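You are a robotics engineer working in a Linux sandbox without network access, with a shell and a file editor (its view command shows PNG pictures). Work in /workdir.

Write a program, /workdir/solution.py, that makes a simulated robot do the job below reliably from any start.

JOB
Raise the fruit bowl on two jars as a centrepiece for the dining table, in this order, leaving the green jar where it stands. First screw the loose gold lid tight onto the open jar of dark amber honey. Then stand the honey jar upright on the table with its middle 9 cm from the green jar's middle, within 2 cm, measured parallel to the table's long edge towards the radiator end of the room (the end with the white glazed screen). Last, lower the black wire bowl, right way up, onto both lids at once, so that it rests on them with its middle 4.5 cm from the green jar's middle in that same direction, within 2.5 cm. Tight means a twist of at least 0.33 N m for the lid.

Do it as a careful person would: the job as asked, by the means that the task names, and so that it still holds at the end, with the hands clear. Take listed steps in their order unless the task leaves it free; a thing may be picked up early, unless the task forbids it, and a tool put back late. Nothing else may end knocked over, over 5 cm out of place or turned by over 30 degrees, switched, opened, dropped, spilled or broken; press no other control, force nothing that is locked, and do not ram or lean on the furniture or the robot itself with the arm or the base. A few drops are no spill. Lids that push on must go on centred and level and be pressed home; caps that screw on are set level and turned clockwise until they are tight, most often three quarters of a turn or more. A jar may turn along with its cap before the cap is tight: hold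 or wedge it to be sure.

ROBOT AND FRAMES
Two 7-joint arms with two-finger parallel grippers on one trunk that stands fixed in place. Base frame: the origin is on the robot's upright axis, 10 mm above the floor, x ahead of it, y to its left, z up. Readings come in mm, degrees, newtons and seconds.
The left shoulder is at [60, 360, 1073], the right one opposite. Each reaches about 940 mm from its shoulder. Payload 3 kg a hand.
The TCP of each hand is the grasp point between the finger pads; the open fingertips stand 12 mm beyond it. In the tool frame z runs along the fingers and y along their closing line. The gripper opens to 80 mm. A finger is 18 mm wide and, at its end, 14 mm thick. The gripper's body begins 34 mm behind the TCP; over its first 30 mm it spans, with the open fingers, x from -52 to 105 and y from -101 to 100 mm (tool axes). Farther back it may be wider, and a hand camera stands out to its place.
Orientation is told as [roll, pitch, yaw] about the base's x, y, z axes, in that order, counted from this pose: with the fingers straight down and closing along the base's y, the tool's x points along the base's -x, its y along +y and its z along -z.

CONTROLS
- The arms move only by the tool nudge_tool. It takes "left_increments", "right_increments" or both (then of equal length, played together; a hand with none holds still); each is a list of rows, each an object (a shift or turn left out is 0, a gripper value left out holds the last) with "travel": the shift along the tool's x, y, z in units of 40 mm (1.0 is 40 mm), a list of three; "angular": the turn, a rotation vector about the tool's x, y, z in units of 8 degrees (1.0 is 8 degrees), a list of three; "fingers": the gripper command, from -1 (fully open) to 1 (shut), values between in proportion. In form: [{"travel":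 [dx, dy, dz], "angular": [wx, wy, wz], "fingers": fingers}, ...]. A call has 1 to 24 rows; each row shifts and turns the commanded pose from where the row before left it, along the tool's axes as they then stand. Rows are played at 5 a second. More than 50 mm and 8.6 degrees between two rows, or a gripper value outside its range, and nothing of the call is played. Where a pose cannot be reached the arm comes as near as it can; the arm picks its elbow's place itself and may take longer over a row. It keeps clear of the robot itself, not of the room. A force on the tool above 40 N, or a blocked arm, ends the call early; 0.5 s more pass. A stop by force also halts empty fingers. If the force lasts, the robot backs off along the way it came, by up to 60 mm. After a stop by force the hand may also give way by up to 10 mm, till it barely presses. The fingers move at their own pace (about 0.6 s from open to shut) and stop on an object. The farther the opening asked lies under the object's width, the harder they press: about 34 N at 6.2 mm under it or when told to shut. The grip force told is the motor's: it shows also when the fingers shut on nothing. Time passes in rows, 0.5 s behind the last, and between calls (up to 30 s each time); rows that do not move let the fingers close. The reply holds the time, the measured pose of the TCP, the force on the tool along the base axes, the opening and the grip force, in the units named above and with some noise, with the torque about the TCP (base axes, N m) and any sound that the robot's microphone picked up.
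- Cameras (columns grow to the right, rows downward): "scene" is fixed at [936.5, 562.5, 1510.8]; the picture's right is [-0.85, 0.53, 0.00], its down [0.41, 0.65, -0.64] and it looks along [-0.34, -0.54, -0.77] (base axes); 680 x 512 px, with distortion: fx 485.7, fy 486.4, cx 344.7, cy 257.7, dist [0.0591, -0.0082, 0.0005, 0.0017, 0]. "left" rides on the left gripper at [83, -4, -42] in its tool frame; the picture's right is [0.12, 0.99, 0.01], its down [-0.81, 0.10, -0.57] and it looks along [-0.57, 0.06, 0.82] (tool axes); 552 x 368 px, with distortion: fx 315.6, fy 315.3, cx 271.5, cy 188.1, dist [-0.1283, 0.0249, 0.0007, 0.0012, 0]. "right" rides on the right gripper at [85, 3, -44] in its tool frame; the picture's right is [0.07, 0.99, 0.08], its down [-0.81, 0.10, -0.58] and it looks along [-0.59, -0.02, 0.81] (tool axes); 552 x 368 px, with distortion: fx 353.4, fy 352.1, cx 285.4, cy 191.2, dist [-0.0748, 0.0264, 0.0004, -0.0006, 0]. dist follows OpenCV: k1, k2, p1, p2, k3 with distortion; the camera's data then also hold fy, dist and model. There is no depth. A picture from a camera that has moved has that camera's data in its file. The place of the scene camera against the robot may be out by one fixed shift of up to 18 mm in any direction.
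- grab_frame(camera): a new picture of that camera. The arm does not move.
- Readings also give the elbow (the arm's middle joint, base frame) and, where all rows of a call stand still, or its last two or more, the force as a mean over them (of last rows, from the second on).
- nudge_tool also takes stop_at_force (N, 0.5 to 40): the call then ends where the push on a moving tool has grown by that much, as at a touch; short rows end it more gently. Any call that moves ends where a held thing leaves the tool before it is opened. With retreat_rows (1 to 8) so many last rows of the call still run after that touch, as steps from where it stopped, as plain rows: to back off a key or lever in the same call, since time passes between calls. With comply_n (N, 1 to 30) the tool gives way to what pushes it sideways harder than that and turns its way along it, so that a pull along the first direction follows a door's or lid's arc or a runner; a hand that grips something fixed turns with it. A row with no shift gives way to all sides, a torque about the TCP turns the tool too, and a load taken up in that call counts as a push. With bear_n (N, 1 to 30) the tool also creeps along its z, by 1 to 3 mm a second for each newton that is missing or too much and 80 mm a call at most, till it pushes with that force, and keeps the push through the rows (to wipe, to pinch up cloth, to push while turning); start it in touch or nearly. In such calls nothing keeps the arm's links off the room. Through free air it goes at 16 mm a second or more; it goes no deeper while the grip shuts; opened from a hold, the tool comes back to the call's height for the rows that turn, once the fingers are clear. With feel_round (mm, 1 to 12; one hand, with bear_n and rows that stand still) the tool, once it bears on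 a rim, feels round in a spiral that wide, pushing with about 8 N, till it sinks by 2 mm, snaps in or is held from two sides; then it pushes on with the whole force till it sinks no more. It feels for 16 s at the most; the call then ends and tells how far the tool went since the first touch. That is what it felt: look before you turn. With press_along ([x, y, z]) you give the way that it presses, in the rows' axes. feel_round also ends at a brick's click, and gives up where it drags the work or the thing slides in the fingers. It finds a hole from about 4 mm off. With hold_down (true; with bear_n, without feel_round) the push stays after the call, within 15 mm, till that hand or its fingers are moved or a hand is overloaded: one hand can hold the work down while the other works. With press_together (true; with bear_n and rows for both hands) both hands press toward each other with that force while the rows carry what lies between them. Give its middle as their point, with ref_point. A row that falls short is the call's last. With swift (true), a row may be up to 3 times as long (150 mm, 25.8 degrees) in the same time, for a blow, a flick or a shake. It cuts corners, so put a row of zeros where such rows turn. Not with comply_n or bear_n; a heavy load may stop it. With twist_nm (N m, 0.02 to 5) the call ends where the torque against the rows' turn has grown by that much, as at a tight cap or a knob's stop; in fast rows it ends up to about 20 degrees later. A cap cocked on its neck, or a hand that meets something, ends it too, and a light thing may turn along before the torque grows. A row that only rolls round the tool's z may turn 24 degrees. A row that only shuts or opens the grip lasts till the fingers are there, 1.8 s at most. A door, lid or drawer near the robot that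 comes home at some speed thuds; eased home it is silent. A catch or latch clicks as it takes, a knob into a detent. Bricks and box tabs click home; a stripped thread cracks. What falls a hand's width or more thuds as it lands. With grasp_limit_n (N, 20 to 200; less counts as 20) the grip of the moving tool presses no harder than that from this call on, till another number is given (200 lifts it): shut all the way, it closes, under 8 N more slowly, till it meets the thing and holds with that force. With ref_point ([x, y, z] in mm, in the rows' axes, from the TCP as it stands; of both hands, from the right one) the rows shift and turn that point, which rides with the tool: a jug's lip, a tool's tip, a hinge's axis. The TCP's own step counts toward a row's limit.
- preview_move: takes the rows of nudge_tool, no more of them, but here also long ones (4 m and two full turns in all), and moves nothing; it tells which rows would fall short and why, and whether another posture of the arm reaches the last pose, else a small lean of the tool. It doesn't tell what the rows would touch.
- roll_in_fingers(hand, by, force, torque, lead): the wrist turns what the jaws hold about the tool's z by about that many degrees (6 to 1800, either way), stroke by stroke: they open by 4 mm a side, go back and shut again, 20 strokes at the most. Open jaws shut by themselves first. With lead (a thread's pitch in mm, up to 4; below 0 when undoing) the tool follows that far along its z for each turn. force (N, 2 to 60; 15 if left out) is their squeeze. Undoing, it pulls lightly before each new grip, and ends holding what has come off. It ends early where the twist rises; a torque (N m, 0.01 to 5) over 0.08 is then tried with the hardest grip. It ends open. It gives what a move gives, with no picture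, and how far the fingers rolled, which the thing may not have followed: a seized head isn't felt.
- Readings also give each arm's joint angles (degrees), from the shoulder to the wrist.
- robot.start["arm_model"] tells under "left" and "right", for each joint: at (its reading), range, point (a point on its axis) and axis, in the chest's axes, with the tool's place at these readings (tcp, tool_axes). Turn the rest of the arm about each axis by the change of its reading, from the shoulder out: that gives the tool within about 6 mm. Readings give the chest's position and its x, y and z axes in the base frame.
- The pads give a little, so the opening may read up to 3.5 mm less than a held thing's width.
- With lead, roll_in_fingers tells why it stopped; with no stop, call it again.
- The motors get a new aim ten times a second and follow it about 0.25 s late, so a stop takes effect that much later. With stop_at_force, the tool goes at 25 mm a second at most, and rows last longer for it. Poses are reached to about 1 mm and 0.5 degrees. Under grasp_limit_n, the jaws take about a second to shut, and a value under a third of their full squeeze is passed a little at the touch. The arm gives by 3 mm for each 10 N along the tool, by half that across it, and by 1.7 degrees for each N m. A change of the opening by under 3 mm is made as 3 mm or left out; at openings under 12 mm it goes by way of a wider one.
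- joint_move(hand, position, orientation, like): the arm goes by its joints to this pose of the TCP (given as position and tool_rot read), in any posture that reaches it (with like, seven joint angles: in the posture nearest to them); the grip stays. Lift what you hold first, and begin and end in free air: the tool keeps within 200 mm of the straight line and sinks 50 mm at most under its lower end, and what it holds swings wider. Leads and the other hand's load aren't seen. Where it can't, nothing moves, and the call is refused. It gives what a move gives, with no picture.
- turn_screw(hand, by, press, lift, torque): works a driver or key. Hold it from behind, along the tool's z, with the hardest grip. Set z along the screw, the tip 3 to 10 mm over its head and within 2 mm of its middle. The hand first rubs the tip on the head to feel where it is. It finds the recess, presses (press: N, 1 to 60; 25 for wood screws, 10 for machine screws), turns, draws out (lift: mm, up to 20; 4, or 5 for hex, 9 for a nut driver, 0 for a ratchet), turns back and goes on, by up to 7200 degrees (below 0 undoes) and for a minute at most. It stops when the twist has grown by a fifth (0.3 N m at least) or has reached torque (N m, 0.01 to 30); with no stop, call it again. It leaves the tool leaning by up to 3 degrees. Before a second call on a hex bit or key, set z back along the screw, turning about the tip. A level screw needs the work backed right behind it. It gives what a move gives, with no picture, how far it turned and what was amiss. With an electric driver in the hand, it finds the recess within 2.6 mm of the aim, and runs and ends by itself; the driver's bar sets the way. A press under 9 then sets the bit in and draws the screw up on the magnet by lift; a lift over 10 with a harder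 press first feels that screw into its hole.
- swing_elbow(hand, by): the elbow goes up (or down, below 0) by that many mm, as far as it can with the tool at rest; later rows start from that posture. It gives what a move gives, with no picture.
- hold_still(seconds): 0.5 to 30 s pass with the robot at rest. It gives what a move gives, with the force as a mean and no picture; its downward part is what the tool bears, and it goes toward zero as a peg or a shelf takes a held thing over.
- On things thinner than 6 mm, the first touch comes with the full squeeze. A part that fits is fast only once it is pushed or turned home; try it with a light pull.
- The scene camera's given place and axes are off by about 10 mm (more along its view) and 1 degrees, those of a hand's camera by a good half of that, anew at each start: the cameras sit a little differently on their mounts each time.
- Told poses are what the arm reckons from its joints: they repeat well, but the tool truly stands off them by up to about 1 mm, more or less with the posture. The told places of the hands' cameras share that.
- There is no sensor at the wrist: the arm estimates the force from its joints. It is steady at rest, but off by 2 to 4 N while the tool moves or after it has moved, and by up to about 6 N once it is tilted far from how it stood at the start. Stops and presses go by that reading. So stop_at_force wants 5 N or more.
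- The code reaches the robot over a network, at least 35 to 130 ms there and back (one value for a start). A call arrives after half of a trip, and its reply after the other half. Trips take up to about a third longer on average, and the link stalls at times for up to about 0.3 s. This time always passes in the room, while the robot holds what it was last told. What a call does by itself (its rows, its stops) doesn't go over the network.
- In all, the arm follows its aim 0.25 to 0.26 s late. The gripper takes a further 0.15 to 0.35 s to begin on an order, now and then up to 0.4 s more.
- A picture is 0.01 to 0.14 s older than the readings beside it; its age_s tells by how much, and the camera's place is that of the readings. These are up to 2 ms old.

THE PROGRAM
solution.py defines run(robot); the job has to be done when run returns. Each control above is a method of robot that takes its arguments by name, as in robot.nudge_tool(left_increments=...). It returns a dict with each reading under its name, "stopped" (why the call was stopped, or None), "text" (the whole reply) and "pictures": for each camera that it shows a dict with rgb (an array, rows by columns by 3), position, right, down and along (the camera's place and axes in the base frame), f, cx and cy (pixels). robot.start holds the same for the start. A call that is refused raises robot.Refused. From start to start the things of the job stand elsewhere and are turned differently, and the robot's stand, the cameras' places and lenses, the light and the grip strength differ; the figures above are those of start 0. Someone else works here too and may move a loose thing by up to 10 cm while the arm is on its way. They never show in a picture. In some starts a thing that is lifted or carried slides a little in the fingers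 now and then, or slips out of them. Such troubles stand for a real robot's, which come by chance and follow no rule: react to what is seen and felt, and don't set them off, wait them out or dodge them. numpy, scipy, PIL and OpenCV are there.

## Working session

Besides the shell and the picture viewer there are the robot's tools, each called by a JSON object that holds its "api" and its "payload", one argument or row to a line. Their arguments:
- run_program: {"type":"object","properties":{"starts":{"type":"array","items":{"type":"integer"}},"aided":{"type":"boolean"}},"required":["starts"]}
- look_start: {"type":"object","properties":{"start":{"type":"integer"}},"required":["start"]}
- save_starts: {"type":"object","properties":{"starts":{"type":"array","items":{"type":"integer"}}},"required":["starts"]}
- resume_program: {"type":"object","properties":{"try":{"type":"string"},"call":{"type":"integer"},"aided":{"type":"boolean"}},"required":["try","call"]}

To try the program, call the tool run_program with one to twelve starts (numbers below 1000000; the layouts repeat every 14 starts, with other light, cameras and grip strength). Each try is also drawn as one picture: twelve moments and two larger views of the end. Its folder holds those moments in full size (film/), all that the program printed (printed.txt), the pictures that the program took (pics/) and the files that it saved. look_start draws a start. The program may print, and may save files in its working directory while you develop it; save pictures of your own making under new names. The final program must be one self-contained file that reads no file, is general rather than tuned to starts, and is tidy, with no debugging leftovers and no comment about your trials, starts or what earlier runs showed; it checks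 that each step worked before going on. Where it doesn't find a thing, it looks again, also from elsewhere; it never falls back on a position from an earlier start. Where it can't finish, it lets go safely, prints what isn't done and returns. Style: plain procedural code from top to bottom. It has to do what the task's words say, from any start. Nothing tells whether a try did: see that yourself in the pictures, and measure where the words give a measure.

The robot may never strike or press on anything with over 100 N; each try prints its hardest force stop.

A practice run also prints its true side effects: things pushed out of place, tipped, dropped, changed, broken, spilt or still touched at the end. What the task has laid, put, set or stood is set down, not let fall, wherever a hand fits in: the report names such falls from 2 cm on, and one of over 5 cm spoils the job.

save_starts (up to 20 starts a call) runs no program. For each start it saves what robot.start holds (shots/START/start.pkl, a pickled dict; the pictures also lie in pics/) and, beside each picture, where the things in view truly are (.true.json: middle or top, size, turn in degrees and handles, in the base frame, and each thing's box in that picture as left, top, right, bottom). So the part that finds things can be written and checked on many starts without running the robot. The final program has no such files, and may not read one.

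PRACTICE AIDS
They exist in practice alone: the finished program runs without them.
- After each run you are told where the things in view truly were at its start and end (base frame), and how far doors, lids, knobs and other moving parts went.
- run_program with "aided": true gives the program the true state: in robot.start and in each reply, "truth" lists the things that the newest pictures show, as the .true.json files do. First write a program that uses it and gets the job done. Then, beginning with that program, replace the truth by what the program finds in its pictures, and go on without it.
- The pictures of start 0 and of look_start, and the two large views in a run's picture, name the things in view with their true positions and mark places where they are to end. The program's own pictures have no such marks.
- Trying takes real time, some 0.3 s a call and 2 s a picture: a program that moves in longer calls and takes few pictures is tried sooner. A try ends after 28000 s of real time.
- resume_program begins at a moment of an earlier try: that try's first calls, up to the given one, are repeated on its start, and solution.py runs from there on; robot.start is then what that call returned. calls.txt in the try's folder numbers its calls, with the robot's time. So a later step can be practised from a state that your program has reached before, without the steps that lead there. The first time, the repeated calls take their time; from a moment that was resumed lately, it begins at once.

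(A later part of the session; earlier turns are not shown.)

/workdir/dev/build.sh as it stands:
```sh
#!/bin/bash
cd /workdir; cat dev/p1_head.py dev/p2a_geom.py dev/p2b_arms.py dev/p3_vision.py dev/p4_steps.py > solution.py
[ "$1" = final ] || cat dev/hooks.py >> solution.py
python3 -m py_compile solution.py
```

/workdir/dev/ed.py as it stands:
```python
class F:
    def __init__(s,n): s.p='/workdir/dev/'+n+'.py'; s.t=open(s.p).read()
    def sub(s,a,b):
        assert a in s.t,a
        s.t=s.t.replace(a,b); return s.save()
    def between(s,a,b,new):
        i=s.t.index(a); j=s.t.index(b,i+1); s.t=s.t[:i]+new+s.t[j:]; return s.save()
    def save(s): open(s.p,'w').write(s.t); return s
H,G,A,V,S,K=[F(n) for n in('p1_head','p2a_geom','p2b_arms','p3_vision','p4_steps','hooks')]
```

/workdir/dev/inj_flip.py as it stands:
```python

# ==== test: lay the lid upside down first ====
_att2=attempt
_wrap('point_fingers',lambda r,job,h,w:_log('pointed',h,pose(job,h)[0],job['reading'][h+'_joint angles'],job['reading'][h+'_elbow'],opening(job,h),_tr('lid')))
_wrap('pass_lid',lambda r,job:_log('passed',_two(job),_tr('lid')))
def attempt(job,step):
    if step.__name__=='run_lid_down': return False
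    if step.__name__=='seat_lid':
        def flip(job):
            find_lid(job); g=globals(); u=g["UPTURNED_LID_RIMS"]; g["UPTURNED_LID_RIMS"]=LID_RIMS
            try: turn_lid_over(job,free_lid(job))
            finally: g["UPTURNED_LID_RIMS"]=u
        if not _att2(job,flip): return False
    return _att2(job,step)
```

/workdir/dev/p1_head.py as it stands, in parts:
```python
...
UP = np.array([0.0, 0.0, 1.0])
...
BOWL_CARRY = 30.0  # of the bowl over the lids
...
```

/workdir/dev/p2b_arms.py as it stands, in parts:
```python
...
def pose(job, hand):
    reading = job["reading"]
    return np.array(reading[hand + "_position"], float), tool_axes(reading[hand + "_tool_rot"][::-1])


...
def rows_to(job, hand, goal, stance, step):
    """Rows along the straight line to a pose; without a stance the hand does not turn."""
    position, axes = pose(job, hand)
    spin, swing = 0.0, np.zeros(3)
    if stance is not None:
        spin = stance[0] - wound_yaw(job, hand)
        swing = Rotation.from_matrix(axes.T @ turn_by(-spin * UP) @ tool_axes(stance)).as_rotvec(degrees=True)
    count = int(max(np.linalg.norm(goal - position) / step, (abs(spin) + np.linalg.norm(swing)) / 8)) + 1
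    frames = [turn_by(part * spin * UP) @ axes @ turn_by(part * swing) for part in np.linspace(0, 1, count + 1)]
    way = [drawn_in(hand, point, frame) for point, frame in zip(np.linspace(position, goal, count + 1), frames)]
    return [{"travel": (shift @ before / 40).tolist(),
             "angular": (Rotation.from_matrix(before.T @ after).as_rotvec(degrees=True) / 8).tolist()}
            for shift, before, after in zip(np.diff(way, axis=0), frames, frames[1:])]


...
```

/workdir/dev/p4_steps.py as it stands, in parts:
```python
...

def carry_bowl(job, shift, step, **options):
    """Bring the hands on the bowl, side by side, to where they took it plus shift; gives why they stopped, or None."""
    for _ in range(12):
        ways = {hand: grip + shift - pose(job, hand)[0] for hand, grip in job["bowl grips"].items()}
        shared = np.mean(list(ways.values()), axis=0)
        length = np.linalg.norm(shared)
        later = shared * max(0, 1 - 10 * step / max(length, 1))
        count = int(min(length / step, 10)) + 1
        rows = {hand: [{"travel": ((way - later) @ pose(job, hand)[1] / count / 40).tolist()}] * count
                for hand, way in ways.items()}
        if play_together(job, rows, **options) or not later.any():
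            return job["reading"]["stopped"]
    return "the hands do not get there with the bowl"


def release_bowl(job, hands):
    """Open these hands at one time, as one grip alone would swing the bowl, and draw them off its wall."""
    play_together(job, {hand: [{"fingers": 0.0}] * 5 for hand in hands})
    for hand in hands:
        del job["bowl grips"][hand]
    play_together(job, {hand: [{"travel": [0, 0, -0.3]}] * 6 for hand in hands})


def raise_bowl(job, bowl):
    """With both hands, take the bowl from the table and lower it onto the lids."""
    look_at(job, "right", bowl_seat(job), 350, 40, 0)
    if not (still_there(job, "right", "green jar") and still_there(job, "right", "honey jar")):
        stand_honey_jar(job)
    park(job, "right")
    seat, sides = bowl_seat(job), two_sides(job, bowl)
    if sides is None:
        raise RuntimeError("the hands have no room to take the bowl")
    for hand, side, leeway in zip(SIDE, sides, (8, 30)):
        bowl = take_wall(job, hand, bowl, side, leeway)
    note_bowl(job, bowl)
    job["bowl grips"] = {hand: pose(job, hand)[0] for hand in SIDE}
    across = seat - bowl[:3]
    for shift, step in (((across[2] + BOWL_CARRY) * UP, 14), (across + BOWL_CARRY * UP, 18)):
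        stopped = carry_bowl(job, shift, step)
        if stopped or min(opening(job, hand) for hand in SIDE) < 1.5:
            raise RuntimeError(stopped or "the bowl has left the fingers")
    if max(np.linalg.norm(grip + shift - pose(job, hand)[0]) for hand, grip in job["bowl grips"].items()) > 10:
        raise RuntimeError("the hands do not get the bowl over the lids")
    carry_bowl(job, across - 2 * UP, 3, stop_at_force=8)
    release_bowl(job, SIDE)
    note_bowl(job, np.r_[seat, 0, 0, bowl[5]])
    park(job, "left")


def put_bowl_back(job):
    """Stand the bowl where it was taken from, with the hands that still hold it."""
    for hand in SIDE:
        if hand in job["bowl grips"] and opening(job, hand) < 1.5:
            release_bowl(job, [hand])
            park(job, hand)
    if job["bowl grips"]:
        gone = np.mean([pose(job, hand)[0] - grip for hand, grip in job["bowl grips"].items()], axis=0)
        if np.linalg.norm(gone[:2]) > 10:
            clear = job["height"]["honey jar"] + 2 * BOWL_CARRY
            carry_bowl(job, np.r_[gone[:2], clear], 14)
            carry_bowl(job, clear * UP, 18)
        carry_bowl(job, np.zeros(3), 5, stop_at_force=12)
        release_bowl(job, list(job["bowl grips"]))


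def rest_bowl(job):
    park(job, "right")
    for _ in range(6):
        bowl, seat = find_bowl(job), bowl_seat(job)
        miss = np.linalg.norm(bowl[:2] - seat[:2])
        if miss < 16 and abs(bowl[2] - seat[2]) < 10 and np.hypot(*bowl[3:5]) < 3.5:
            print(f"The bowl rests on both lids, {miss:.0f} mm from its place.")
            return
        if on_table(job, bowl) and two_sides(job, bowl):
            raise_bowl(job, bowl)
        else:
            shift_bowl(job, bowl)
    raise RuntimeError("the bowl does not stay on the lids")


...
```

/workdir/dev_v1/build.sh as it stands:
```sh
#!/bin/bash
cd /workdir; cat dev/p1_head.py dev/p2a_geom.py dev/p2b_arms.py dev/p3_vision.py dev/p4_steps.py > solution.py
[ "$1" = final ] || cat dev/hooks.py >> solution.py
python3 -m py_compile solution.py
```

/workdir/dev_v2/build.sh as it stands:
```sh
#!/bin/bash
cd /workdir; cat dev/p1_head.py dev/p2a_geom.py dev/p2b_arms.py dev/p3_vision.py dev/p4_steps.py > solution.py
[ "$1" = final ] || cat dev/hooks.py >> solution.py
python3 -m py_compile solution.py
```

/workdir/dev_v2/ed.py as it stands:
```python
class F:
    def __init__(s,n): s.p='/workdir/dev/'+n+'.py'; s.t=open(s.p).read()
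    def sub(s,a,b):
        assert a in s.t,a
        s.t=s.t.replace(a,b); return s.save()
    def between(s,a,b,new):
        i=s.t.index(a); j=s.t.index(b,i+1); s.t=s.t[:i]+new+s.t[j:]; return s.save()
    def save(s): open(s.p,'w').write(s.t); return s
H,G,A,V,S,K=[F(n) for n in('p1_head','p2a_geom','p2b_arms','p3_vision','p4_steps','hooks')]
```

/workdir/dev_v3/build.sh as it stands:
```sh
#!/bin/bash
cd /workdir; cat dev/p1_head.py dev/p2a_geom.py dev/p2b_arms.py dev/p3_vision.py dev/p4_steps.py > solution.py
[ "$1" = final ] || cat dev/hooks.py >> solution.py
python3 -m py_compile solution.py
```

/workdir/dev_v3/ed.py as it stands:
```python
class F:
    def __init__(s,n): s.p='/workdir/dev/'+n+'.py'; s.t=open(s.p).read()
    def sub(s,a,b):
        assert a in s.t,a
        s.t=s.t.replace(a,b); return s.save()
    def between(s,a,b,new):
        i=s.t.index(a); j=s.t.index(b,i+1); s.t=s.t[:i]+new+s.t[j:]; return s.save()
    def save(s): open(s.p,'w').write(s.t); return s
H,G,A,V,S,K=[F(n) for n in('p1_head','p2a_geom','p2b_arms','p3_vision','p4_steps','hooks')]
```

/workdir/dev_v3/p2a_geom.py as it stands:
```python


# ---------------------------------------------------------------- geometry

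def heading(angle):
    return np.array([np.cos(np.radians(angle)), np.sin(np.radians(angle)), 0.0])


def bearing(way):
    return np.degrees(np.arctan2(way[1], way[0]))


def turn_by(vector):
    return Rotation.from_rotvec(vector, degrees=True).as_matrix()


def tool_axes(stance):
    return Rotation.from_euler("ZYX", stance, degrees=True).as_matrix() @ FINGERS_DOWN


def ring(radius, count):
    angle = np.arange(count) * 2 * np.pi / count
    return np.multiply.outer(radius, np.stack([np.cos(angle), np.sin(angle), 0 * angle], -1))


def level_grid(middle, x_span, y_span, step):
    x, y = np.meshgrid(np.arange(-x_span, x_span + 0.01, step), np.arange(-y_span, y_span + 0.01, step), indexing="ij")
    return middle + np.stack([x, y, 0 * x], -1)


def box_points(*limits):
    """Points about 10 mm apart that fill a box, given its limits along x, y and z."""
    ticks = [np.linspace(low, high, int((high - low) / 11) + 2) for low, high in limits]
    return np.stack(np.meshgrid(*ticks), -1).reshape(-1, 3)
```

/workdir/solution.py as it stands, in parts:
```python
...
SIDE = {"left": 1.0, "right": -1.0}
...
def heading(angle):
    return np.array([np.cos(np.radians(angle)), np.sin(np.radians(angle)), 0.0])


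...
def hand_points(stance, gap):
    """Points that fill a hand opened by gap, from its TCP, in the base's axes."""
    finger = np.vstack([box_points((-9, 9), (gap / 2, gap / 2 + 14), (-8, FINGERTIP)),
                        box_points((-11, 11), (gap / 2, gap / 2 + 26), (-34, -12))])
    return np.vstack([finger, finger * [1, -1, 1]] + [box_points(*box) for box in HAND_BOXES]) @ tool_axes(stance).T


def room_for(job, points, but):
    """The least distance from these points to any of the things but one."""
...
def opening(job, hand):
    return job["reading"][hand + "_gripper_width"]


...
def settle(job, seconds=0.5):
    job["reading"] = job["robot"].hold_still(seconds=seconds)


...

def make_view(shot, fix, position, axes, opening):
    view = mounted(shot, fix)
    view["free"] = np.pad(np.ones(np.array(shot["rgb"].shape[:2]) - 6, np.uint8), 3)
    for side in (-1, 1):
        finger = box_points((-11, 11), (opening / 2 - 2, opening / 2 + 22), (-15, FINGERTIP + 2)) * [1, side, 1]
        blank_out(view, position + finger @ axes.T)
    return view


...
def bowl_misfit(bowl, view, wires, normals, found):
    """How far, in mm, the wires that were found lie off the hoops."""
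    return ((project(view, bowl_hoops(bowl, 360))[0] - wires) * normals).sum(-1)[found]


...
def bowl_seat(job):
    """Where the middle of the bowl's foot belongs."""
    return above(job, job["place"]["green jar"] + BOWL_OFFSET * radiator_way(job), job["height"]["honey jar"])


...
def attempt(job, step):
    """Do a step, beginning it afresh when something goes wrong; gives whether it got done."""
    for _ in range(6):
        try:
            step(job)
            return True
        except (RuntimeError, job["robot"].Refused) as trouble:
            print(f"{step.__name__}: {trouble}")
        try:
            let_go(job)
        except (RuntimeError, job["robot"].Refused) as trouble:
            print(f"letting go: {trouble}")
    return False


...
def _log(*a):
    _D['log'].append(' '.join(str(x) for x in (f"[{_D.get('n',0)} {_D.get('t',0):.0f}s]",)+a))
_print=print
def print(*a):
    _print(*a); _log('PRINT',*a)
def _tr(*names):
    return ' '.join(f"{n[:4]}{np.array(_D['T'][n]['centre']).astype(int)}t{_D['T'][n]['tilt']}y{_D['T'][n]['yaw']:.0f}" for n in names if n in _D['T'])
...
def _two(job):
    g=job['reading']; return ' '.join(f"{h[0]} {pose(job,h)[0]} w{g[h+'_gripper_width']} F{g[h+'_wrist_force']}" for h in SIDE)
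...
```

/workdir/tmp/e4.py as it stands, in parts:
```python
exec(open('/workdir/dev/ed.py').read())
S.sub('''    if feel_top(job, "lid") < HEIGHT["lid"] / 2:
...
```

```bash
cd /workdir && python3 - <<'EOF'
exec(open('/workdir/dev/ed.py').read())
S.between('''    if job["bowl grips"]:
        gone =''','def rest_bowl','''    if job["bowl grips"]:
        gone = np.mean([pose(job, hand)[0] - grip for hand, grip in job["bowl grips"].items()], axis=0)
        # The hands keep the spacing that they have now, so as not to pull against each other.
        job["bowl grips"] = {hand: pose(job, hand)[0] - gone for hand in job["bowl grips"]}
        if np.linalg.norm(gone[:2]) > 10:
            clear = job["height"]["honey jar"] + 2 * BOWL_CARRY
            for offset in (np.r_[gone[:2], clear], clear * UP):
                for _ in range(4):
                    if not carry_bowl(job, offset, 16):
                        break
        carry_bowl(job, np.zeros(3), 5, stop_at_force=12)
        release_bowl(job, list(job["bowl grips"]))


''')
S.sub('''def carry_bowl(job, shift, step, **options):
    """Bring the hands on the bowl, side by side, to where they took it plus shift; gives why they stopped, or None."""''','''def carry_bowl(job, offset, step, **options):
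    """Bring the hands on the bowl, side by side, to where they took it plus offset; gives why they stopped, or None."""''')
S.sub("grip + shift - pose","grip + offset - pose")
S.sub("for shift, step in (((across","for offset, step in (((across")
S.sub("stopped = carry_bowl(job, shift, step)","stopped = carry_bowl(job, offset, step)")
A.sub("(shift @ before / 40)","(stride @ before / 40)")
A.sub("for shift, before, after in","for stride, before, after in")
EOF
for s in 105 99; do echo == $s; awk '/take lid/,/STEP stand/' runs/040_start$s/log.txt | grep -v spot | grep -E "press|neck|>>|lidtop|stroke|take|lid\[" | cut -c1-220 | head -34; done
```

```text
== 105
[96 140s] take lid [ 697.8 -157.9  756.9] (150.0, 0, 0) 58.4 40.9
[97 142s]   mv nudge_tool lid[ 697 -158  869]t0y-173
[98 144s]   mv nudge_tool lid[601 -28 869]t1y-172
[99 144s]   mv nudge_tool lid[602 -27 856]t1y-173
[100 146s]   mv nudge_tool lid[556  22 855]t1y-173
[101 147s]   mv nudge_tool lid[556  22 848]t1y-173
[103 150s] press [555.7  22.5 853. ] F 7.69
[105 152s]   mv nudge_tool lid[560  29 849]t0y-173
[106 153s]   mv nudge_tool lid[561  29 846]t3y-173
[107 154s] press [560.2  29.4 852.2] F 7.56
[108 160s]   mv nudge_tool lid[559  28 840]t4y-173
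[108 160s]   >> nudge_tool ['the right tool went since the first touch: [-1.9, -0.8, -5.5]', 'stopped in row 10 (right hand): it sank and bears again, or is held from two sides; the commanded pose is now the measured one
[108 160s] neck None [558.2  28.7 846.6]
[112 166s]   mv nudge_tool lid[559  29 839]t0y149
[125 182s] press [559.3  28.9 858.1] F 7.93
[128 186s] lidtop 846.1 lid[559  29 839]t0y149 hone[559  29 791]t0y86
[135 195s] take honey jar [559.   28.9 845.3] (np.float64(227.9377347847386), 0, 0) 57.7 40.8
[136 200s]   mv nudge_tool lid[561  31 837]t0y5
[154 227s] press [562.6  30.8 855.6] F 7.74
[157 230s] lidtop 843.6 lid[563  31 836]t0y-107 hone[563  31 791]t0y72
[172 254s] take honey jar [562.5  31.2 842.8] (180.0, 0, 0) 58.2 41.1
[173 255s]   mv nudge_tool lid[562  31 853]t0y-107
[174 258s]   mv nudge_tool lid[584 -40 853]t1y-108
[175 262s]   mv nudge_tool lid[ 605 -111  853]t0y-108
[176 264s]   mv nudge_tool lid[ 606 -111  836]t0y-108
[252 358s] stroke 1.23 [171.2 -35.    0. ] [0.28, 0.29, 0.39, 0.43, 0.49, 0.53, 0.67, 0.74, 0.74, 0.82, 0.78, 0.8, 0.79, 0.84, 1.02, 1.51] lid[ 606 -110  836]t0y-135 hone[ 606 -110  791]t0y72
== 99
[95 141s] take lid [ 750.  -195.7  747. ] (155.0, 0, 0) 58.4 37.7
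[96 143s]   mv nudge_tool lid[ 749 -195  860]t0y-173
[97 144s]   mv nudge_tool lid[ 677 -127  861]t0y-173
[98 145s]   mv nudge_tool lid[ 677 -127  847]t0y-173
[99 146s]   mv nudge_tool lid[623 -87 846]t0y-173
[100 148s]   mv nudge_tool lid[623 -86 837]t0y-173
[102 150s] press [624.2 -86.6 842.5] F 7.96
[103 151s]   mv nudge_tool lid[622 -87 840]t0y-173
[104 152s]   mv nudge_tool lid[627 -78 840]t0y-173
[106 155s]   mv nudge_tool lid[627 -78 836]t2y-174
[107 156s]   mv nudge_tool lid[626 -79 832]t6y-174
[108 157s]   mv nudge_tool lid[627 -79 830]t3y-176
[109 159s] press [627.2 -79.4 835.6] F 7.82
[109 159s] neck None [627.2 -79.4 835.6]
[113 165s]   mv nudge_tool lid[627 -81 829]t0y144
[125 180s] press [628.1 -80.  848. ] F 8.27
[128 184s] lidtop 836.0 lid[627 -81 829]t0y144 hone[627 -81 782]t0y-5
[135 193s] take honey jar [627.5 -80.4 835.2] (np.float64(216.23088021830492), 0, 0) 58.4 38.1
[137 202s]   mv nudge_tool lid[629 -80 827]t0y-113
[154 225s] press [629.  -80.  845.6] F 7.87
[157 229s] lidtop 833.6 lid[629 -80 827]t0y-113 hone[629 -80 782]t0y-37
[170 250s] take honey jar [628.7 -79.7 832.8] (150.0, 0, 0) 58.0 37.9
[171 251s]   mv nudge_tool lid[629 -79 843]t1y-113
[172 252s]   mv nudge_tool lid[638 -86 844]t1y-113
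[173 253s]   mv nudge_tool lid[649 -91 843]t1y-112
[174 255s]   mv nudge_tool lid[649 -92 827]t0y-112
[174 255s]   >> nudge_tool ["stopped in row 7 (right hand): the force on the tool changed by as much as was asked; the commanded pose now lies on the row's line, as far along as the tool got"]
[259 356s]   mv nudge_tool lid[647 -90 826]t0y-143
[266 365s] stroke 1.24 [174.5 -35.    0. ] [0.03, 0.31, 0.36, 0.33, 0.35, 0.34, 0.42, 0.44, 0.48, 0.49, 0.48, 0.51, 0.6, 0.54, 0.61, 0.62, 0.67, 0.36, 0.43, 0.77, 1.27] lid[647 -91 826]t0y-141 hone[647 -91 782]t0y-42
```

```bash
cd /workdir && cat > dev/inj_bowl.py <<'EOF'

# ==== test: lose the bowl on purpose ====
_rng=np.random.default_rng(int(_tm.time()*1000)%100000)
_I={'left':1,'at':_rng.uniform(0,170),'gap':_rng.choice([22,22,60])}
_pt=play_together
def play_together(job,rows,**o):
    if _I['left'] and len(rows)==2 and 'travel' in rows['right'][0] and len(job['bowl grips'])==2:
        p,ax=pose(job,'left'); d=ax@np.array(rows['left'][0]['travel'])*40
        rest=np.linalg.norm((bowl_seat(job)-job['bowl'][:3]-(p-job['bowl grips']['left']))[:2])
        n=len(rows['right']); k=max(0,int((rest-_I['at'])/max(np.hypot(*d[:2]),0.01))-2)
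        if k<n and np.hypot(*d[:2])>5:
            _I['left']=0
            R={h:[dict(x) for x in rows[h][:k+3]]+[{} for _ in range(max(0,k+3-n))]+[{},{}] for h in rows}
            for h in SIDE: R[h][k]['fingers']=float(1-_I['gap']/40)
            _pt(job,R); settle(job,0.5); _pt(job,{h:[{'fingers':1.0}] for h in SIDE}); settle(job,1.0)
            _print('INJECT',int(_I['at']),_tr('wire fruit bowl'),[opening(job,h) for h in SIDE])
            _log('INJECT',_two(job),_tr('wire fruit bowl'))
            job['reading']['stopped']='the held thing left the tool'
            return job['reading']['stopped']
    return _pt(job,rows,**o)
EOF
dev/build.sh && cat dev/inj_bowl.py >> solution.py && python3 -c "import solution"
```

```text
(no output)
```

{"api": "run_program", "payload": {
  "starts": [107,108,109,110,111,112,113,114,115,116],
  "aided": true
}}

```text
start 107: the program ran to its end; ended at 693 s after 474 calls; force stops 0; side effects: none; picture: runs/041_start107/film.png
truly, at the start (base frame, mm): honey jar middle [683.0, -62.0, 788.0], turned -84.0 degrees; dining table top [720.0, 88.0, 740.0], turned -176.0 degrees; wire fruit bowl middle [783.0, 466.0, 776.0], turned -165.0 degrees; lid middle [748.0, -180.0, 747.0], turned -176.0 degrees; ramekin middle [732.0, -441.0, 762.0], turned -173.0 degrees; jar of pesto middle [756.0, 131.0, 790.0], turned -176.0 degrees
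truly, at the end (base frame, mm): honey jar middle [763.0, 41.0, 788.0], turned -163.0 degrees; dining table top [720.0, 88.0, 740.0], turned -176.0 degrees; wire fruit bowl middle [754.0, 82.0, 876.0], turned 165.0 degrees; ramekin middle [732.0, -441.0, 762.0], turned -173.0 degrees
The lid is tight: it took a twist of about 0.8 N m.
The honey jar stands 0 mm from its place.
INJECT 69 wire[734 166 875]t6y168 [0.0, 5.8]
rest_bowl: the held thing left the tool
The bowl rests on both lids, 4 mm from its place.
The centrepiece stands.

start 108: the program ran to its end; ended at 699 s after 454 calls; force stops 0; side effects: none; picture: runs/041_start108/film.png
truly, at the start (base frame, mm): honey jar middle [642.0, -59.0, 774.0], turned -156.0 degrees; dining table top [657.0, 94.0, 726.0], turned -173.0 degrees; wire fruit bowl middle [729.0, 480.0, 764.0], turned -78.0 degrees; lid middle [698.0, -173.0, 733.0], turned -173.0 degrees; jar of pesto middle [740.0, -62.0, 776.0], turned -173.0 degrees; ramekin middle [783.0, -382.0, 749.0], turned -179.0 degrees; spotted candle middle [954.0, 405.0, 871.0], turned -173.0 degrees
truly, at the end (base frame, mm): honey jar middle [755.0, -160.0, 774.0], turned 162.0 degrees; dining table top [657.0, 94.0, 726.0], turned -173.0 degrees; wire fruit bowl middle [750.0, -117.0, 863.0], turned -105.0 degrees
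The lid is tight: it took a twist of about 0.9 N m.
The honey jar stands 1 mm from its place.
INJECT 146 wire[684  87 763]t0y-95 [0.0, 0.0]
rest_bowl: the held thing left the tool
The honey jar stands 1 mm from its place.
The bowl rests on both lids, 4 mm from its place.
The centrepiece stands.

start 109: the program ran to its end; ended at 668 s after 456 calls; force stops 0; side effects: none; picture: runs/041_start109/film.png
truly, at the start (base frame, mm): honey jar middle [640.0, -131.0, 774.0], turned -173.0 degrees; dining table top [694.0, 92.0, 726.0], turned -175.0 degrees; wire fruit bowl middle [764.0, 239.0, 762.0], turned 179.0 degrees; lid middle [728.0, -176.0, 733.0], turned -175.0 degrees; jar of pesto middle [806.0, -3.0, 776.0], turned -175.0 degrees; ramekin middle [816.0, -428.0, 748.0], turned -121.0 degrees
truly, at the end (base frame, mm): honey jar middle [816.0, -101.0, 774.0], turned 135.0 degrees; dining table top [694.0, 92.0, 726.0], turned -175.0 degrees; wire fruit bowl middle [813.0, -57.0, 862.0], turned 170.0 degrees
The lid is tight: it took a twist of about 0.8 N m.
The honey jar stands 1 mm from its place.
INJECT 139 wire[779 154 762]t0y178 [0.0, 0.0]
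rest_bowl: the held thing left the tool
The honey jar stands 1 mm from its place.
The bowl rests on both lids, 1 mm from its place.
The centrepiece stands.

start 110: the program ran to its end; ended at 573 s after 372 calls; force stops 0; side effects: none; picture: runs/041_start110/film.png
truly, at the start (base frame, mm): honey jar middle [571.0, -208.0, 775.0], turned 65.0 degrees; dining table top [689.0, 21.0, 727.0], turned 177.0 degrees; wire fruit bowl middle [662.0, 199.0, 763.0], turned 87.0 degrees; lid middle [685.0, -249.0, 734.0], turned 177.0 degrees; ramekin middle [644.0, -499.0, 749.0], turned -170.0 degrees; jar of pesto middle [789.0, -19.0, 777.0], turned 177.0 degrees
truly, at the end (base frame, mm): honey jar middle [784.0, -108.0, 775.0], turned 12.0 degrees; dining table top [689.0, 21.0, 727.0], turned 177.0 degrees; wire fruit bowl middle [784.0, -66.0, 863.0], turned 75.0 degrees; ramekin middle [644.0, -499.0, 749.0], turned -170.0 degrees
The lid is tight: it took a twist of about 0.8 N m.
The honey jar stands 1 mm from its place.
INJECT 40 wire[758 -34 869]t4y85 [9.7, 6.4]
rest_bowl: the held thing left the tool
The bowl rests on both lids, 3 mm from its place.
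The centrepiece stands.

start 111: the program ran to its end; ended at 635 s after 408 calls; force stops 0; side effects: none; picture: runs/041_start111/film.png
truly, at the start (base frame, mm): honey jar middle [654.0, -65.0, 782.0], turned -96.0 degrees; dining table top [693.0, 36.0, 734.0], turned -179.0 degrees; wire fruit bowl middle [747.0, 422.0, 771.0], turned 140.0 degrees; jar of pesto middle [750.0, 110.0, 784.0], turned -179.0 degrees; lid middle [710.0, -234.0, 741.0], turned -179.0 degrees
truly, at the end (base frame, mm): honey jar middle [752.0, 21.0, 782.0], turned -143.0 degrees; dining table top [693.0, 36.0, 734.0], turned -179.0 degrees; wire fruit bowl middle [750.0, 62.0, 871.0], turned 134.0 degrees; ramekin middle [686.0, -454.0, 757.0], turned 146.0 degrees
The lid is tight: it took a twist of about 1.0 N m.
The honey jar stands 1 mm from its place.
INJECT 108 wire[731 171 867]t7y130 [0.0, 6.1]
rest_bowl: the held thing left the tool
The bowl rests on both lids, 5 mm from its place.
The centrepiece stands.

start 112: the program ran to its end; ended at 664 s after 439 calls; force stops 0; side effects: none; picture: runs/041_start112/film.png
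truly, at the start (base frame, mm): honey jar middle [660.0, -70.0, 773.0], turned 165.0 degrees; dining table top [665.0, 36.0, 725.0], turned -175.0 degrees; wire fruit bowl middle [660.0, 212.0, 762.0], turned -73.0 degrees; lid middle [698.0, -232.0, 732.0], turned -175.0 degrees; jar of pesto middle [728.0, 28.0, 775.0], turned -175.0 degrees
truly, at the end (base frame, mm): honey jar middle [736.0, -61.0, 773.0], turned 107.0 degrees; dining table top [665.0, 36.0, 725.0], turned -175.0 degrees; wire fruit bowl middle [732.0, -18.0, 862.0], turned -76.0 degrees; ramekin middle [777.0, -519.0, 748.0], turned -140.0 degrees
The lid is tight: it took a twist of about 0.9 N m.
The honey jar stands 1 mm from its place.
INJECT 11 wire[724 -17 863]t2y-76 [3.6, 7.4]
rest_bowl: the held thing left the tool
The bowl rests on both lids, 1 mm from its place.
The centrepiece stands.

start 113: the program ran to its end; ended at 632 s after 412 calls; force stops 0; side effects: none; picture: runs/041_start113/film.png
truly, at the start (base frame, mm): honey jar middle [627.0, -80.0, 782.0], turned -3.0 degrees; dining table top [708.0, 71.0, 734.0], turned -173.0 degrees; wire fruit bowl middle [651.0, 412.0, 770.0], turned -172.0 degrees; lid middle [749.0, -196.0, 741.0], turned -173.0 degrees; jar of pesto middle [793.0, -35.0, 784.0], turned -173.0 degrees; ramekin middle [733.0, -464.0, 756.0], turned 169.0 degrees
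truly, at the end (base frame, mm): honey jar middle [802.0, -124.0, 782.0], turned -50.0 degrees; dining table top [708.0, 71.0, 734.0], turned -173.0 degrees; wire fruit bowl middle [796.0, -81.0, 870.0], turned -160.0 degrees; ramekin middle [733.0, -464.0, 756.0], turned 169.0 degrees
The lid is tight: it took a twist of about 0.8 N m.
The honey jar stands 1 mm from its place.
INJECT 42 wire[793 -53 871]t0y-160 [3.4, 3.4]
rest_bowl: the held thing left the tool
The bowl rests on both lids, 2 mm from its place.
The centrepiece stands.

start 114: the program ran to its end; ended at 701 s after 481 calls; force stops 0; side effects: none; picture: runs/041_start114/film.png
truly, at the start (base frame, mm): honey jar middle [657.0, -69.0, 783.0], turned -71.0 degrees; dining table top [702.0, 76.0, 735.0], turned -173.0 degrees; wire fruit bowl middle [753.0, 217.0, 772.0], turned -85.0 degrees; lid middle [743.0, -192.0, 742.0], turned -173.0 degrees; jar of pesto middle [819.0, -148.0, 785.0], turned -173.0 degrees
truly, at the end (base frame, mm): honey jar middle [834.0, -259.0, 783.0], turned -130.0 degrees; dining table top [702.0, 76.0, 735.0], turned -173.0 degrees; wire fruit bowl middle [829.0, -215.0, 872.0], turned -74.0 degrees
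The lid is tight: it took a twist of about 1.0 N m.
The honey jar stands 1 mm from its place.
INJECT 135 wire[800  -1 772]t0y-72 [0.0, 0.0]
rest_bowl: the held thing left the tool
The honey jar stands 0 mm from its place.
The bowl rests on both lids, 1 mm from its place.
The centrepiece stands.

start 115: the program ran to its end; ended at 688 s after 455 calls; force stops 0; side effects: none; picture: runs/041_start115/film.png
truly, at the start (base frame, mm): honey jar middle [534.0, -283.0, 776.0], turned 5.0 degrees; dining table top [653.0, -53.0, 728.0], turned 178.0 degrees; wire fruit bowl middle [770.0, 172.0, 765.0], turned 2.0 degrees; lid middle [653.0, -324.0, 735.0], turned 178.0 degrees; jar of pesto middle [687.0, -133.0, 778.0], turned 178.0 degrees; ramekin middle [633.0, -624.0, 750.0], turned 161.0 degrees
truly, at the end (base frame, mm): honey jar middle [685.0, -223.0, 776.0], turned -37.0 degrees; dining table top [653.0, -53.0, 728.0], turned 178.0 degrees; wire fruit bowl middle [678.0, -177.0, 864.0], turned 10.0 degrees; ramekin middle [633.0, -624.0, 750.0], turned 161.0 degrees; lid middle [685.0, -223.0, 820.0], turned -135.0 degrees
The lid is tight: it took a twist of about 0.8 N m.
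The honey jar stands 1 mm from its place.
INJECT 107 wire[724 -86 868]t8y1 [0.0, 5.5]
rest_bowl: the held thing left the tool
The bowl rests on both lids, 8 mm from its place.
The centrepiece stands.

start 116: the program ran to its end; ended at 898 s after 620 calls; force stops 0; side effects: jar of pesto tipped; jar of pesto was pushed out of place; wire bowl was dropped, not set down; wire fruit bowl was let fall 8 cm into its place; picture: runs/041_start116/film.png
truly, at the start (base frame, mm): honey jar middle [570.0, 21.0, 786.0], turned -108.0 degrees; dining table top [676.0, 60.0, 738.0], turned 180.0 degrees; wire fruit bowl middle [710.0, 298.0, 774.0], turned -83.0 degrees; lid middle [686.0, -210.0, 745.0], turned 180.0 degrees; ramekin middle [676.0, -440.0, 760.0], turned 130.0 degrees; jar of pesto middle [724.0, 27.0, 788.0], turned 180.0 degrees
truly, at the end (base frame, mm): honey jar middle [725.0, -61.0, 786.0], turned -154.0 degrees; dining table top [676.0, 60.0, 738.0], turned 180.0 degrees; wire fruit bowl middle [704.0, 117.0, 774.0], turned -26.0 degrees; lid middle [725.0, -61.0, 830.0], turned -140.0 degrees
seat_lid: stopped in row 4 (right hand): the held thing left the tool; the commanded pose is now the measured one
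The lid is tight: it took a twist of about 0.9 N m.
The honey jar stands 2 mm from its place.
INJECT 132 wire[704 117 774]t0y-26 [0.0, 0.0]
rest_bowl: the held thing left the tool
rest_bowl: the green jar is nowhere to be seen
rest_bowl: the green jar is nowhere to be seen
rest_bowl: the green jar is nowhere to be seen
rest_bowl: the green jar is nowhere to be seen
rest_bowl: the green jar is nowhere to be seen
Not done: resting the bowl on both lids.
```

```bash
cd /workdir && sed -i "/run_lid_down/d" dev/inj_flip.py && dev/build.sh && cat dev/inj_flip.py >> solution.py && python3 -c "import solution"
```

```text
(no output)
```

{"api": "run_program", "payload": {
  "starts": [126,128,120,121,117,118],
  "aided": true
}}

```text
start 126: the program ran to its end; ended at 666 s after 429 calls; force stops 0; side effects: none; picture: runs/042_start126/film.png
truly, at the start (base frame, mm): honey jar middle [660.0, -70.0, 773.0], turned 165.0 degrees; dining table top [665.0, 36.0, 725.0], turned -175.0 degrees; wire fruit bowl middle [660.0, 212.0, 762.0], turned -73.0 degrees; jar of pesto middle [728.0, 28.0, 775.0], turned -175.0 degrees; lid middle [698.0, -232.0, 732.0], turned -175.0 degrees; spotted candle middle [971.0, 338.0, 870.0], turned -175.0 degrees; amber candlestick middle [971.0, 338.0, 755.0], turned -175.0 degrees
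truly, at the end (base frame, mm): honey jar middle [735.0, -62.0, 773.0], turned 117.0 degrees; wire fruit bowl middle [730.0, -18.0, 862.0], turned -74.0 degrees; ramekin middle [777.0, -519.0, 748.0], turned -140.0 degrees
The lid lies upside down; turning it over.
The lid is tight: it took a twist of about 0.8 N m.
The honey jar stands 0 mm from its place.
The bowl rests on both lids, 2 mm from its place.
The centrepiece stands.

start 128: the program ran to its end; ended at 755 s after 468 calls; force stops 0; side effects: none; picture: runs/042_start128/film.png
truly, at the start (base frame, mm): honey jar middle [657.0, -68.0, 783.0], turned -71.0 degrees; dining table top [702.0, 76.0, 735.0], turned -173.0 degrees; wire fruit bowl middle [753.0, 218.0, 772.0], turned -85.0 degrees
truly, at the end (base frame, mm): honey jar middle [829.0, -238.0, 783.0], turned -124.0 degrees; dining table top [702.0, 76.0, 735.0], turned -173.0 degrees; wire fruit bowl middle [825.0, -191.0, 872.0], turned -85.0 degrees
The lid lies upside down; turning it over.
The lid is tight: it took a twist of about 0.8 N m.
The honey jar stands 1 mm from its place.
The bowl rests on both lids, 1 mm from its place.
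The centrepiece stands.

start 120: the program ran to its end; ended at 756 s after 495 calls; force stops 0; side effects: none; picture: runs/042_start120/film.png
truly, at the start (base frame, mm): honey jar middle [669.0, -84.0, 775.0], turned -2.0 degrees; dining table top [686.0, 19.0, 727.0], turned 177.0 degrees; wire fruit bowl middle [714.0, 281.0, 764.0], turned 177.0 degrees; lid middle [682.0, -251.0, 734.0], turned 177.0 degrees
truly, at the end (base frame, mm): honey jar middle [790.0, -185.0, 775.0], turned -48.0 degrees; dining table top [686.0, 19.0, 727.0], turned 177.0 degrees; wire fruit bowl middle [790.0, -141.0, 864.0], turned 175.0 degrees; ramekin middle [689.0, -557.0, 750.0], turned 125.0 degrees
The lid lies upside down; turning it over.
The lid is tight: it took a twist of about 0.9 N m.
The honey jar stands 1 mm from its place.
The bowl rests on both lids, 2 mm from its place.
The centrepiece stands.

start 121: the program ran to its end; ended at 831 s after 523 calls; force stops 0; side effects: none; picture: runs/042_start121/film.png
truly, at the start (base frame, mm): honey jar middle [683.0, -62.0, 788.0], turned -84.0 degrees; dining table top [720.0, 88.0, 740.0], turned -176.0 degrees; wire fruit bowl middle [783.0, 466.0, 776.0], turned -165.0 degrees; lid middle [748.0, -180.0, 747.0], turned -176.0 degrees; jar of pesto middle [756.0, 131.0, 790.0], turned -176.0 degrees; ramekin middle [732.0, -441.0, 762.0], turned -173.0 degrees
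truly, at the end (base frame, mm): honey jar middle [762.0, 40.0, 788.0], turned -132.0 degrees; dining table top [720.0, 88.0, 740.0], turned -176.0 degrees; wire fruit bowl middle [761.0, 81.0, 876.0], turned -166.0 degrees; ramekin middle [732.0, -441.0, 762.0], turned -173.0 degrees
The lid lies upside down; turning it over.
The lid is tight: it took a twist of about 1.0 N m.
The honey jar stands 1 mm from its place.
The bowl rests on both lids, 5 mm from its place.
The centrepiece stands.

start 117: the program ran to its end; ended at 795 s after 489 calls; force stops 0; side effects: none; picture: runs/042_start117/film.png
truly, at the start (base frame, mm): honey jar middle [669.0, -111.0, 780.0], turned -104.0 degrees; dining table top [696.0, 28.0, 732.0], turned -176.0 degrees; wire fruit bowl middle [777.0, 388.0, 770.0], turned -86.0 degrees; lid middle [723.0, -241.0, 739.0], turned -176.0 degrees; jar of pesto middle [758.0, -86.0, 782.0], turned -176.0 degrees
truly, at the end (base frame, mm): honey jar middle [763.0, -176.0, 780.0], turned -148.0 degrees; dining table top [696.0, 28.0, 732.0], turned -176.0 degrees; wire fruit bowl middle [760.0, -130.0, 869.0], turned -76.0 degrees
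The lid lies upside down; turning it over.
tighten_lid: stopped in row 4 (right hand): the held thing left the tool; the commanded pose is now the measured one
The lid is tight: it took a twist of about 0.9 N m.
The honey jar stands 1 mm from its place.
The bowl rests on both lids, 2 mm from its place.
The centrepiece stands.

start 118: the program ran to its end; ended at 767 s after 481 calls; force stops 0; side effects: none; picture: runs/042_start118/film.png
truly, at the start (base frame, mm): honey jar middle [594.0, -171.0, 776.0], turned 81.0 degrees; dining table top [678.0, 87.0, 728.0], turned -178.0 degrees; wire fruit bowl middle [677.0, 404.0, 765.0], turned -174.0 degrees; lid middle [700.0, -182.0, 735.0], turned -178.0 degrees; ramekin middle [701.0, -389.0, 751.0], turned 137.0 degrees; jar of pesto middle [686.0, 39.0, 778.0], turned -178.0 degrees; spotted candle middle [1058.0, -237.0, 873.0], turned -178.0 degrees
truly, at the end (base frame, mm): honey jar middle [691.0, -52.0, 776.0], turned 35.0 degrees; dining table top [678.0, 87.0, 728.0], turned -178.0 degrees; wire fruit bowl middle [689.0, -8.0, 865.0], turned -165.0 degrees; ramekin middle [701.0, -389.0, 751.0], turned 137.0 degrees
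The lid lies upside down; turning it over.
The lid is tight: it took a twist of about 1.0 N m.
stand_honey_jar: stopped in row 12 (right hand): the held thing left the tool; the commanded pose is now the measured one
The honey jar stands 0 mm from its place.
The bowl rests on both lids, 2 mm from its place.
The centrepiece stands.
```

```bash
cd /workdir && rm -rf dev_v4 && cp -r dev dev_v4 && dev/build.sh final && wc -l solution.py && awk 'length>120{print FNR": "length": "$0}' solution.py; python3 - <<'EOF'
import ast,re,builtins
src=open('/workdir/solution.py').read(); t=ast.parse(src)
top=set()
for n in t.body:
    if isinstance(n,ast.FunctionDef): top.add(n.name)
    elif isinstance(n,ast.Assign): top|={x.id for x in n.targets}
    elif isinstance(n,(ast.Import,ast.ImportFrom)): top|={a.asname or a.name for a in n.names}
loads=[x.id for x in ast.walk(t) if isinstance(x,ast.Name) and isinstance(x.ctx,ast.Load)]
print('unused top:',[n for n in top if n not in loads])
for f in t.body:
    if isinstance(f,ast.FunctionDef):
        st={x.id for x in ast.walk(f) if isinstance(x,ast.Name) and isinstance(x.ctx,ast.Store)}|{a.arg for a in ast.walk(f) if isinstance(a,ast.arg)}|{h.name for h in ast.walk(f) if isinstance(h,ast.ExceptHandler)}
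        ld={x.id for x in ast.walk(f) if isinstance(x,ast.Name) and isinstance(x.ctx,ast.Load)}
        u=st-ld-{'_'}; und=ld-st-top-set(dir(builtins)); sh=st&top
        if u or und or sh: print(f.name,'unused',u,'undefined',und,'shadows',sh)
print(re.findall(r'(?i).*(?:truth|open\(|pickle|debug|trial|start \d|earlier).*',src))
EOF
sed -n '/step 1: the lid/,/^def run_lid_down/p' solution.py
```

```text
1291 solution.py
917: 121:     if any(room_for(job, body - back * heading(way) + hand_points(hold, 80), "honey jar") < 15 for back in (6, 60, 120)):
unused top: ['run']
make_view unused set() undefined set() shadows {'opening'}
['        bowl = least_squares(lambda trial: np.r_[bowl_misfit(trial, view, *sighting), (trial - guess) / slack],']
# ---------------------------------------------------------------- step 1: the lid

def feel_table(job):
    hands = {stance: hand_points(stance, 0) for stance in ((150, 0, 0), (90, 0, 0), (30, 0, 0))}
    for place in table_spots(job, job["place"]["lid"]):
        point = above(job, place, FINGERTIP)
        for stance, hand in hands.items():
            if within_reach("right", point, stance) and room_for(job, point + hand, None) > 20:
                job["table"] = feel_height(job, "right", place, job["table"], stance)
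                return
    raise RuntimeError("there is no free spot to feel the table on")


def feel_top(job, name):
    """Measure a thing's place by the camera and the height of its middle by touch; gives that height."""
    expected = job["table"] + job["height"][name]
    job["height"][name] = feel_height(job, "right", look_down_on(job, name), expected, (150, 0, 0)) - job["table"]
    return job["height"][name]


def find_lid(job):
    """Measure where the open jar and the lid are; a lid that has slipped from the fingers may lie on the jar."""
    jar = job["place"]["open jar"]
    job["rims"]["lid"], job["height"]["lid"] = LID_RIMS, HEIGHT["open jar"] + 10
    place, score = spot(job, "right", view_over(job, jar, 150), "lid", jar, 30)
    if score > LEAST_SCORE["lid"]:
        job["place"]["lid"] = place
        feel_top(job, "lid")
    else:
        job["height"]["lid"] = HEIGHT["lid"]
        look_around(job, ["lid", "open jar", "green jar"])
        look_down_on(job, "open jar")
        look_down_on(job, "lid")


def lid_spot(job, hands):
    """The nearest place where the lid would lie in the open and well within reach of these hands."""
    for place in table_spots(job, job["place"]["lid"], 60):
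        point = above(job, place, 0)
        if room_for(job, point, "lid") > 65 and all(lid_grips(job, hand, "lid", point + ring(12, 4)) for hand in hands):
            return place
    raise RuntimeError("there is no free spot for the lid")


def free_lid(job):
    """A stance for taking the lid with upright fingers; a lid that lies hemmed in is first drawn into the open."""
    stances = lid_grips(job, "right", "lid", [job["place"]["lid"]])
    if not stances:
        shift(job, "lid", lid_spot(job, ["right"]))
        stances = lid_grips(job, "right", "lid", [look_down_on(job, "lid")])
    if not stances:
        raise RuntimeError("the hand has no room to take the lid")
    return stances[0]


def pick_up_lid(job, stance):
    point = take(job, "lid", stance)
    job["put back"]["right"] = ((point[:2], stance), point[2])


def pass_lid(job):
    """Bring the hands fingers to fingers, crosswise, and close the left one on the lid that the right one holds."""
    point_fingers(job, "right", heading(90))
    position, axes = pose(job, "right")
    travel(job, "left", position + 170 * axes[:, 2], (0, 0, 0))
    point_fingers(job, "left", -axes[:, 2])
    move(job, "left", position + 45 * axes[:, 2], step=25, within=1.0)
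    move(job, "left", position + FINGERTIP * axes[:, 2], step=5, within=0.6, stop_at_force=12)
    if abs(set_fingers(job, "left", 0) - LID_IN_JAWS) > 5:
        raise RuntimeError("the left hand has missed the lid")


def turn_lid_over(job, stance):
    """Pass the upturned lid from hand to hand and lay it down right way up."""
    place = lid_spot(job, SIDE)
    point, laying = grip_point(job, "lid", place, 0), lid_grips(job, "left", "lid", [place])[0]
    job["rims"]["lid"] = UPTURNED_LID_RIMS
    look_down_on(job, "lid")
    pick_up_lid(job, stance)
    travel(job, "right", above(job, (job["edge"][0] + 100, 0), 250), (90, 0, 0))
    try:
        pass_lid(job)
        job["put back"] = {"left": ((place, laying), point[2])}
    finally:
        set_fingers(job, "right" if "left" in job["put back"] else "left", 80)
        for hand in SIDE:
            play(job, hand, [{"travel": [0, 0, -0.6]}] * 7)
            point_fingers(job, hand, -UP)
    park(job, "right")
    travel(job, "left", point + LOW_CARRY * UP, laying)
    set_down(job, "left", point)
    job["place"]["lid"] = place
    park(job, "left")


def lower_onto_neck(job, stance):
    """Bring the lid low over the jar, find the rim with it and let it sink onto the thread."""
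    place, rim = job["place"]["open jar"], job["table"] + HEIGHT["open jar"] + HEIGHT["lid"] - 1
    short = place + 70 * heading(bearing(job["place"]["lid"] - place))[:2]
    aside = place + 8 * tool_axes(stance)[:2, 1]
    travel(job, "right", np.r_[short, rim + 10], stance, 25)
    move(job, "right", np.r_[aside, rim + 9], stance, 20)
    rim = press(job, "right", rim - 10)
    move(job, "right", np.r_[aside, rim + 6], stance, 5, within=5)
    move(job, "right", np.r_[place, rim + 3], stance, 4, within=0.5)
    if press(job, "right", rim - 14) > rim - NECK_DROP:
        play(job, "right", [{}] * 10, bear_n=8, feel_round=6)
    if opening(job, "right") < LID_IN_JAWS - 5 or pose(job, "right")[0][2] > rim - NECK_DROP:
        raise RuntimeError("the lid does not sink onto the jar's neck")


def turn_lid(job, angle, force):
    """Turn the lid clockwise and let go, pressing so that the table keeps the jar from turning along."""
    play(job, "right", [{}] * 6 + [{"angular": [0, 0, 1]}] * (angle // 8), bear_n=force)
    ease_off(job, "right")
    set_fingers(job, "right", 80)


def seat_lid(job):
    for _ in range(3):
        find_lid(job)
        stance, top = free_lid(job), job["table"] + job["height"]["lid"]
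        if feel_height(job, "right", job["place"]["lid"], top, stance) > top - HEIGHT["lid"] / 2:
            break
        print("The lid lies upside down; turning it over.")
        turn_lid_over(job, stance)
    else:
        raise RuntimeError("the lid does not come to lie right way up")
    pick_up_lid(job, stance)
    lower_onto_neck(job, stance)
    del job["put back"]["right"], job["place"]["lid"], job["place"]["open jar"]
    job["place"]["honey jar"] = pose(job, "right")[0][:2]
    job["height"]["honey jar"] = pose(job, "right")[0][2] - job["table"] + 1
    turn_lid(job, 40, 8)


def run_lid_down(job):
```

```bash
cd /workdir && python3 - <<'EOF'
exec(open('/workdir/dev/ed.py').read())
V.sub("def make_view(shot, fix, position, axes, opening):","def make_view(shot, fix, position, axes, gap):")
V.sub("(opening / 2 - 2, opening / 2 + 22)","(gap / 2 - 2, gap / 2 + 22)")
V.sub("lambda trial: np.r_[bowl_misfit(trial, view, *sighting), (trial - guess) / slack]","lambda each: np.r_[bowl_misfit(each, view, *sighting), (each - guess) / slack]")
S.sub('''    if any(room_for(job, body - back * heading(way) + hand_points(hold, 80), "honey jar") < 15 for back in (6, 60, 120)):
''','''    approach = [body - back * heading(way) + hand_points(hold, 80) for back in (6, 60, 120)]
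    if room_for(job, np.array(approach), "honey jar") < 15:
''')
S.sub('''gives whether it got done."""
    for _ in range(6):''','''gives whether it got done."""
    for _ in range(8):''')
EOF
dev/build.sh final && awk 'length>120' solution.py; python3 -c "import solution" && tail -22 solution.py && md5sum solution.py
```

```text
        try:
            let_go(job)
        except (RuntimeError, job["robot"].Refused) as trouble:
            print(f"letting go: {trouble}")
    return False


def run(robot):
    job = {"robot": robot, "reading": robot.start, "table": USUAL_TABLE_HEIGHT, "height": dict(HEIGHT),
           "rims": dict(RIMS), "place": {}, "put back": {}, "bowl grips": {}, "wood": {}, "mount": {},
           "fix": {hand: np.zeros(6) for hand in SIDE}}
    for hand in SIDE:
        note_mount(job, hand, mounted(robot.start["pictures"][hand], job["fix"][hand]))
    parts = (("screwing the lid tight", (survey, feel_table, seat_lid, run_lid_down, tighten_lid)),
             ("standing the honey jar by the green jar", (stand_honey_jar,)),
             ("resting the bowl on both lids", (rest_bowl,)))
    for number, (_, steps) in enumerate(parts):
        for step in steps:
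            if not attempt(job, step):
                print("Not done: " + "; ".join(name for name, _ in parts[number:]) + ".")
                return
    print("The centrepiece stands.")
2757c08c199ca5e9693342ce36ad4a41  solution.py
```

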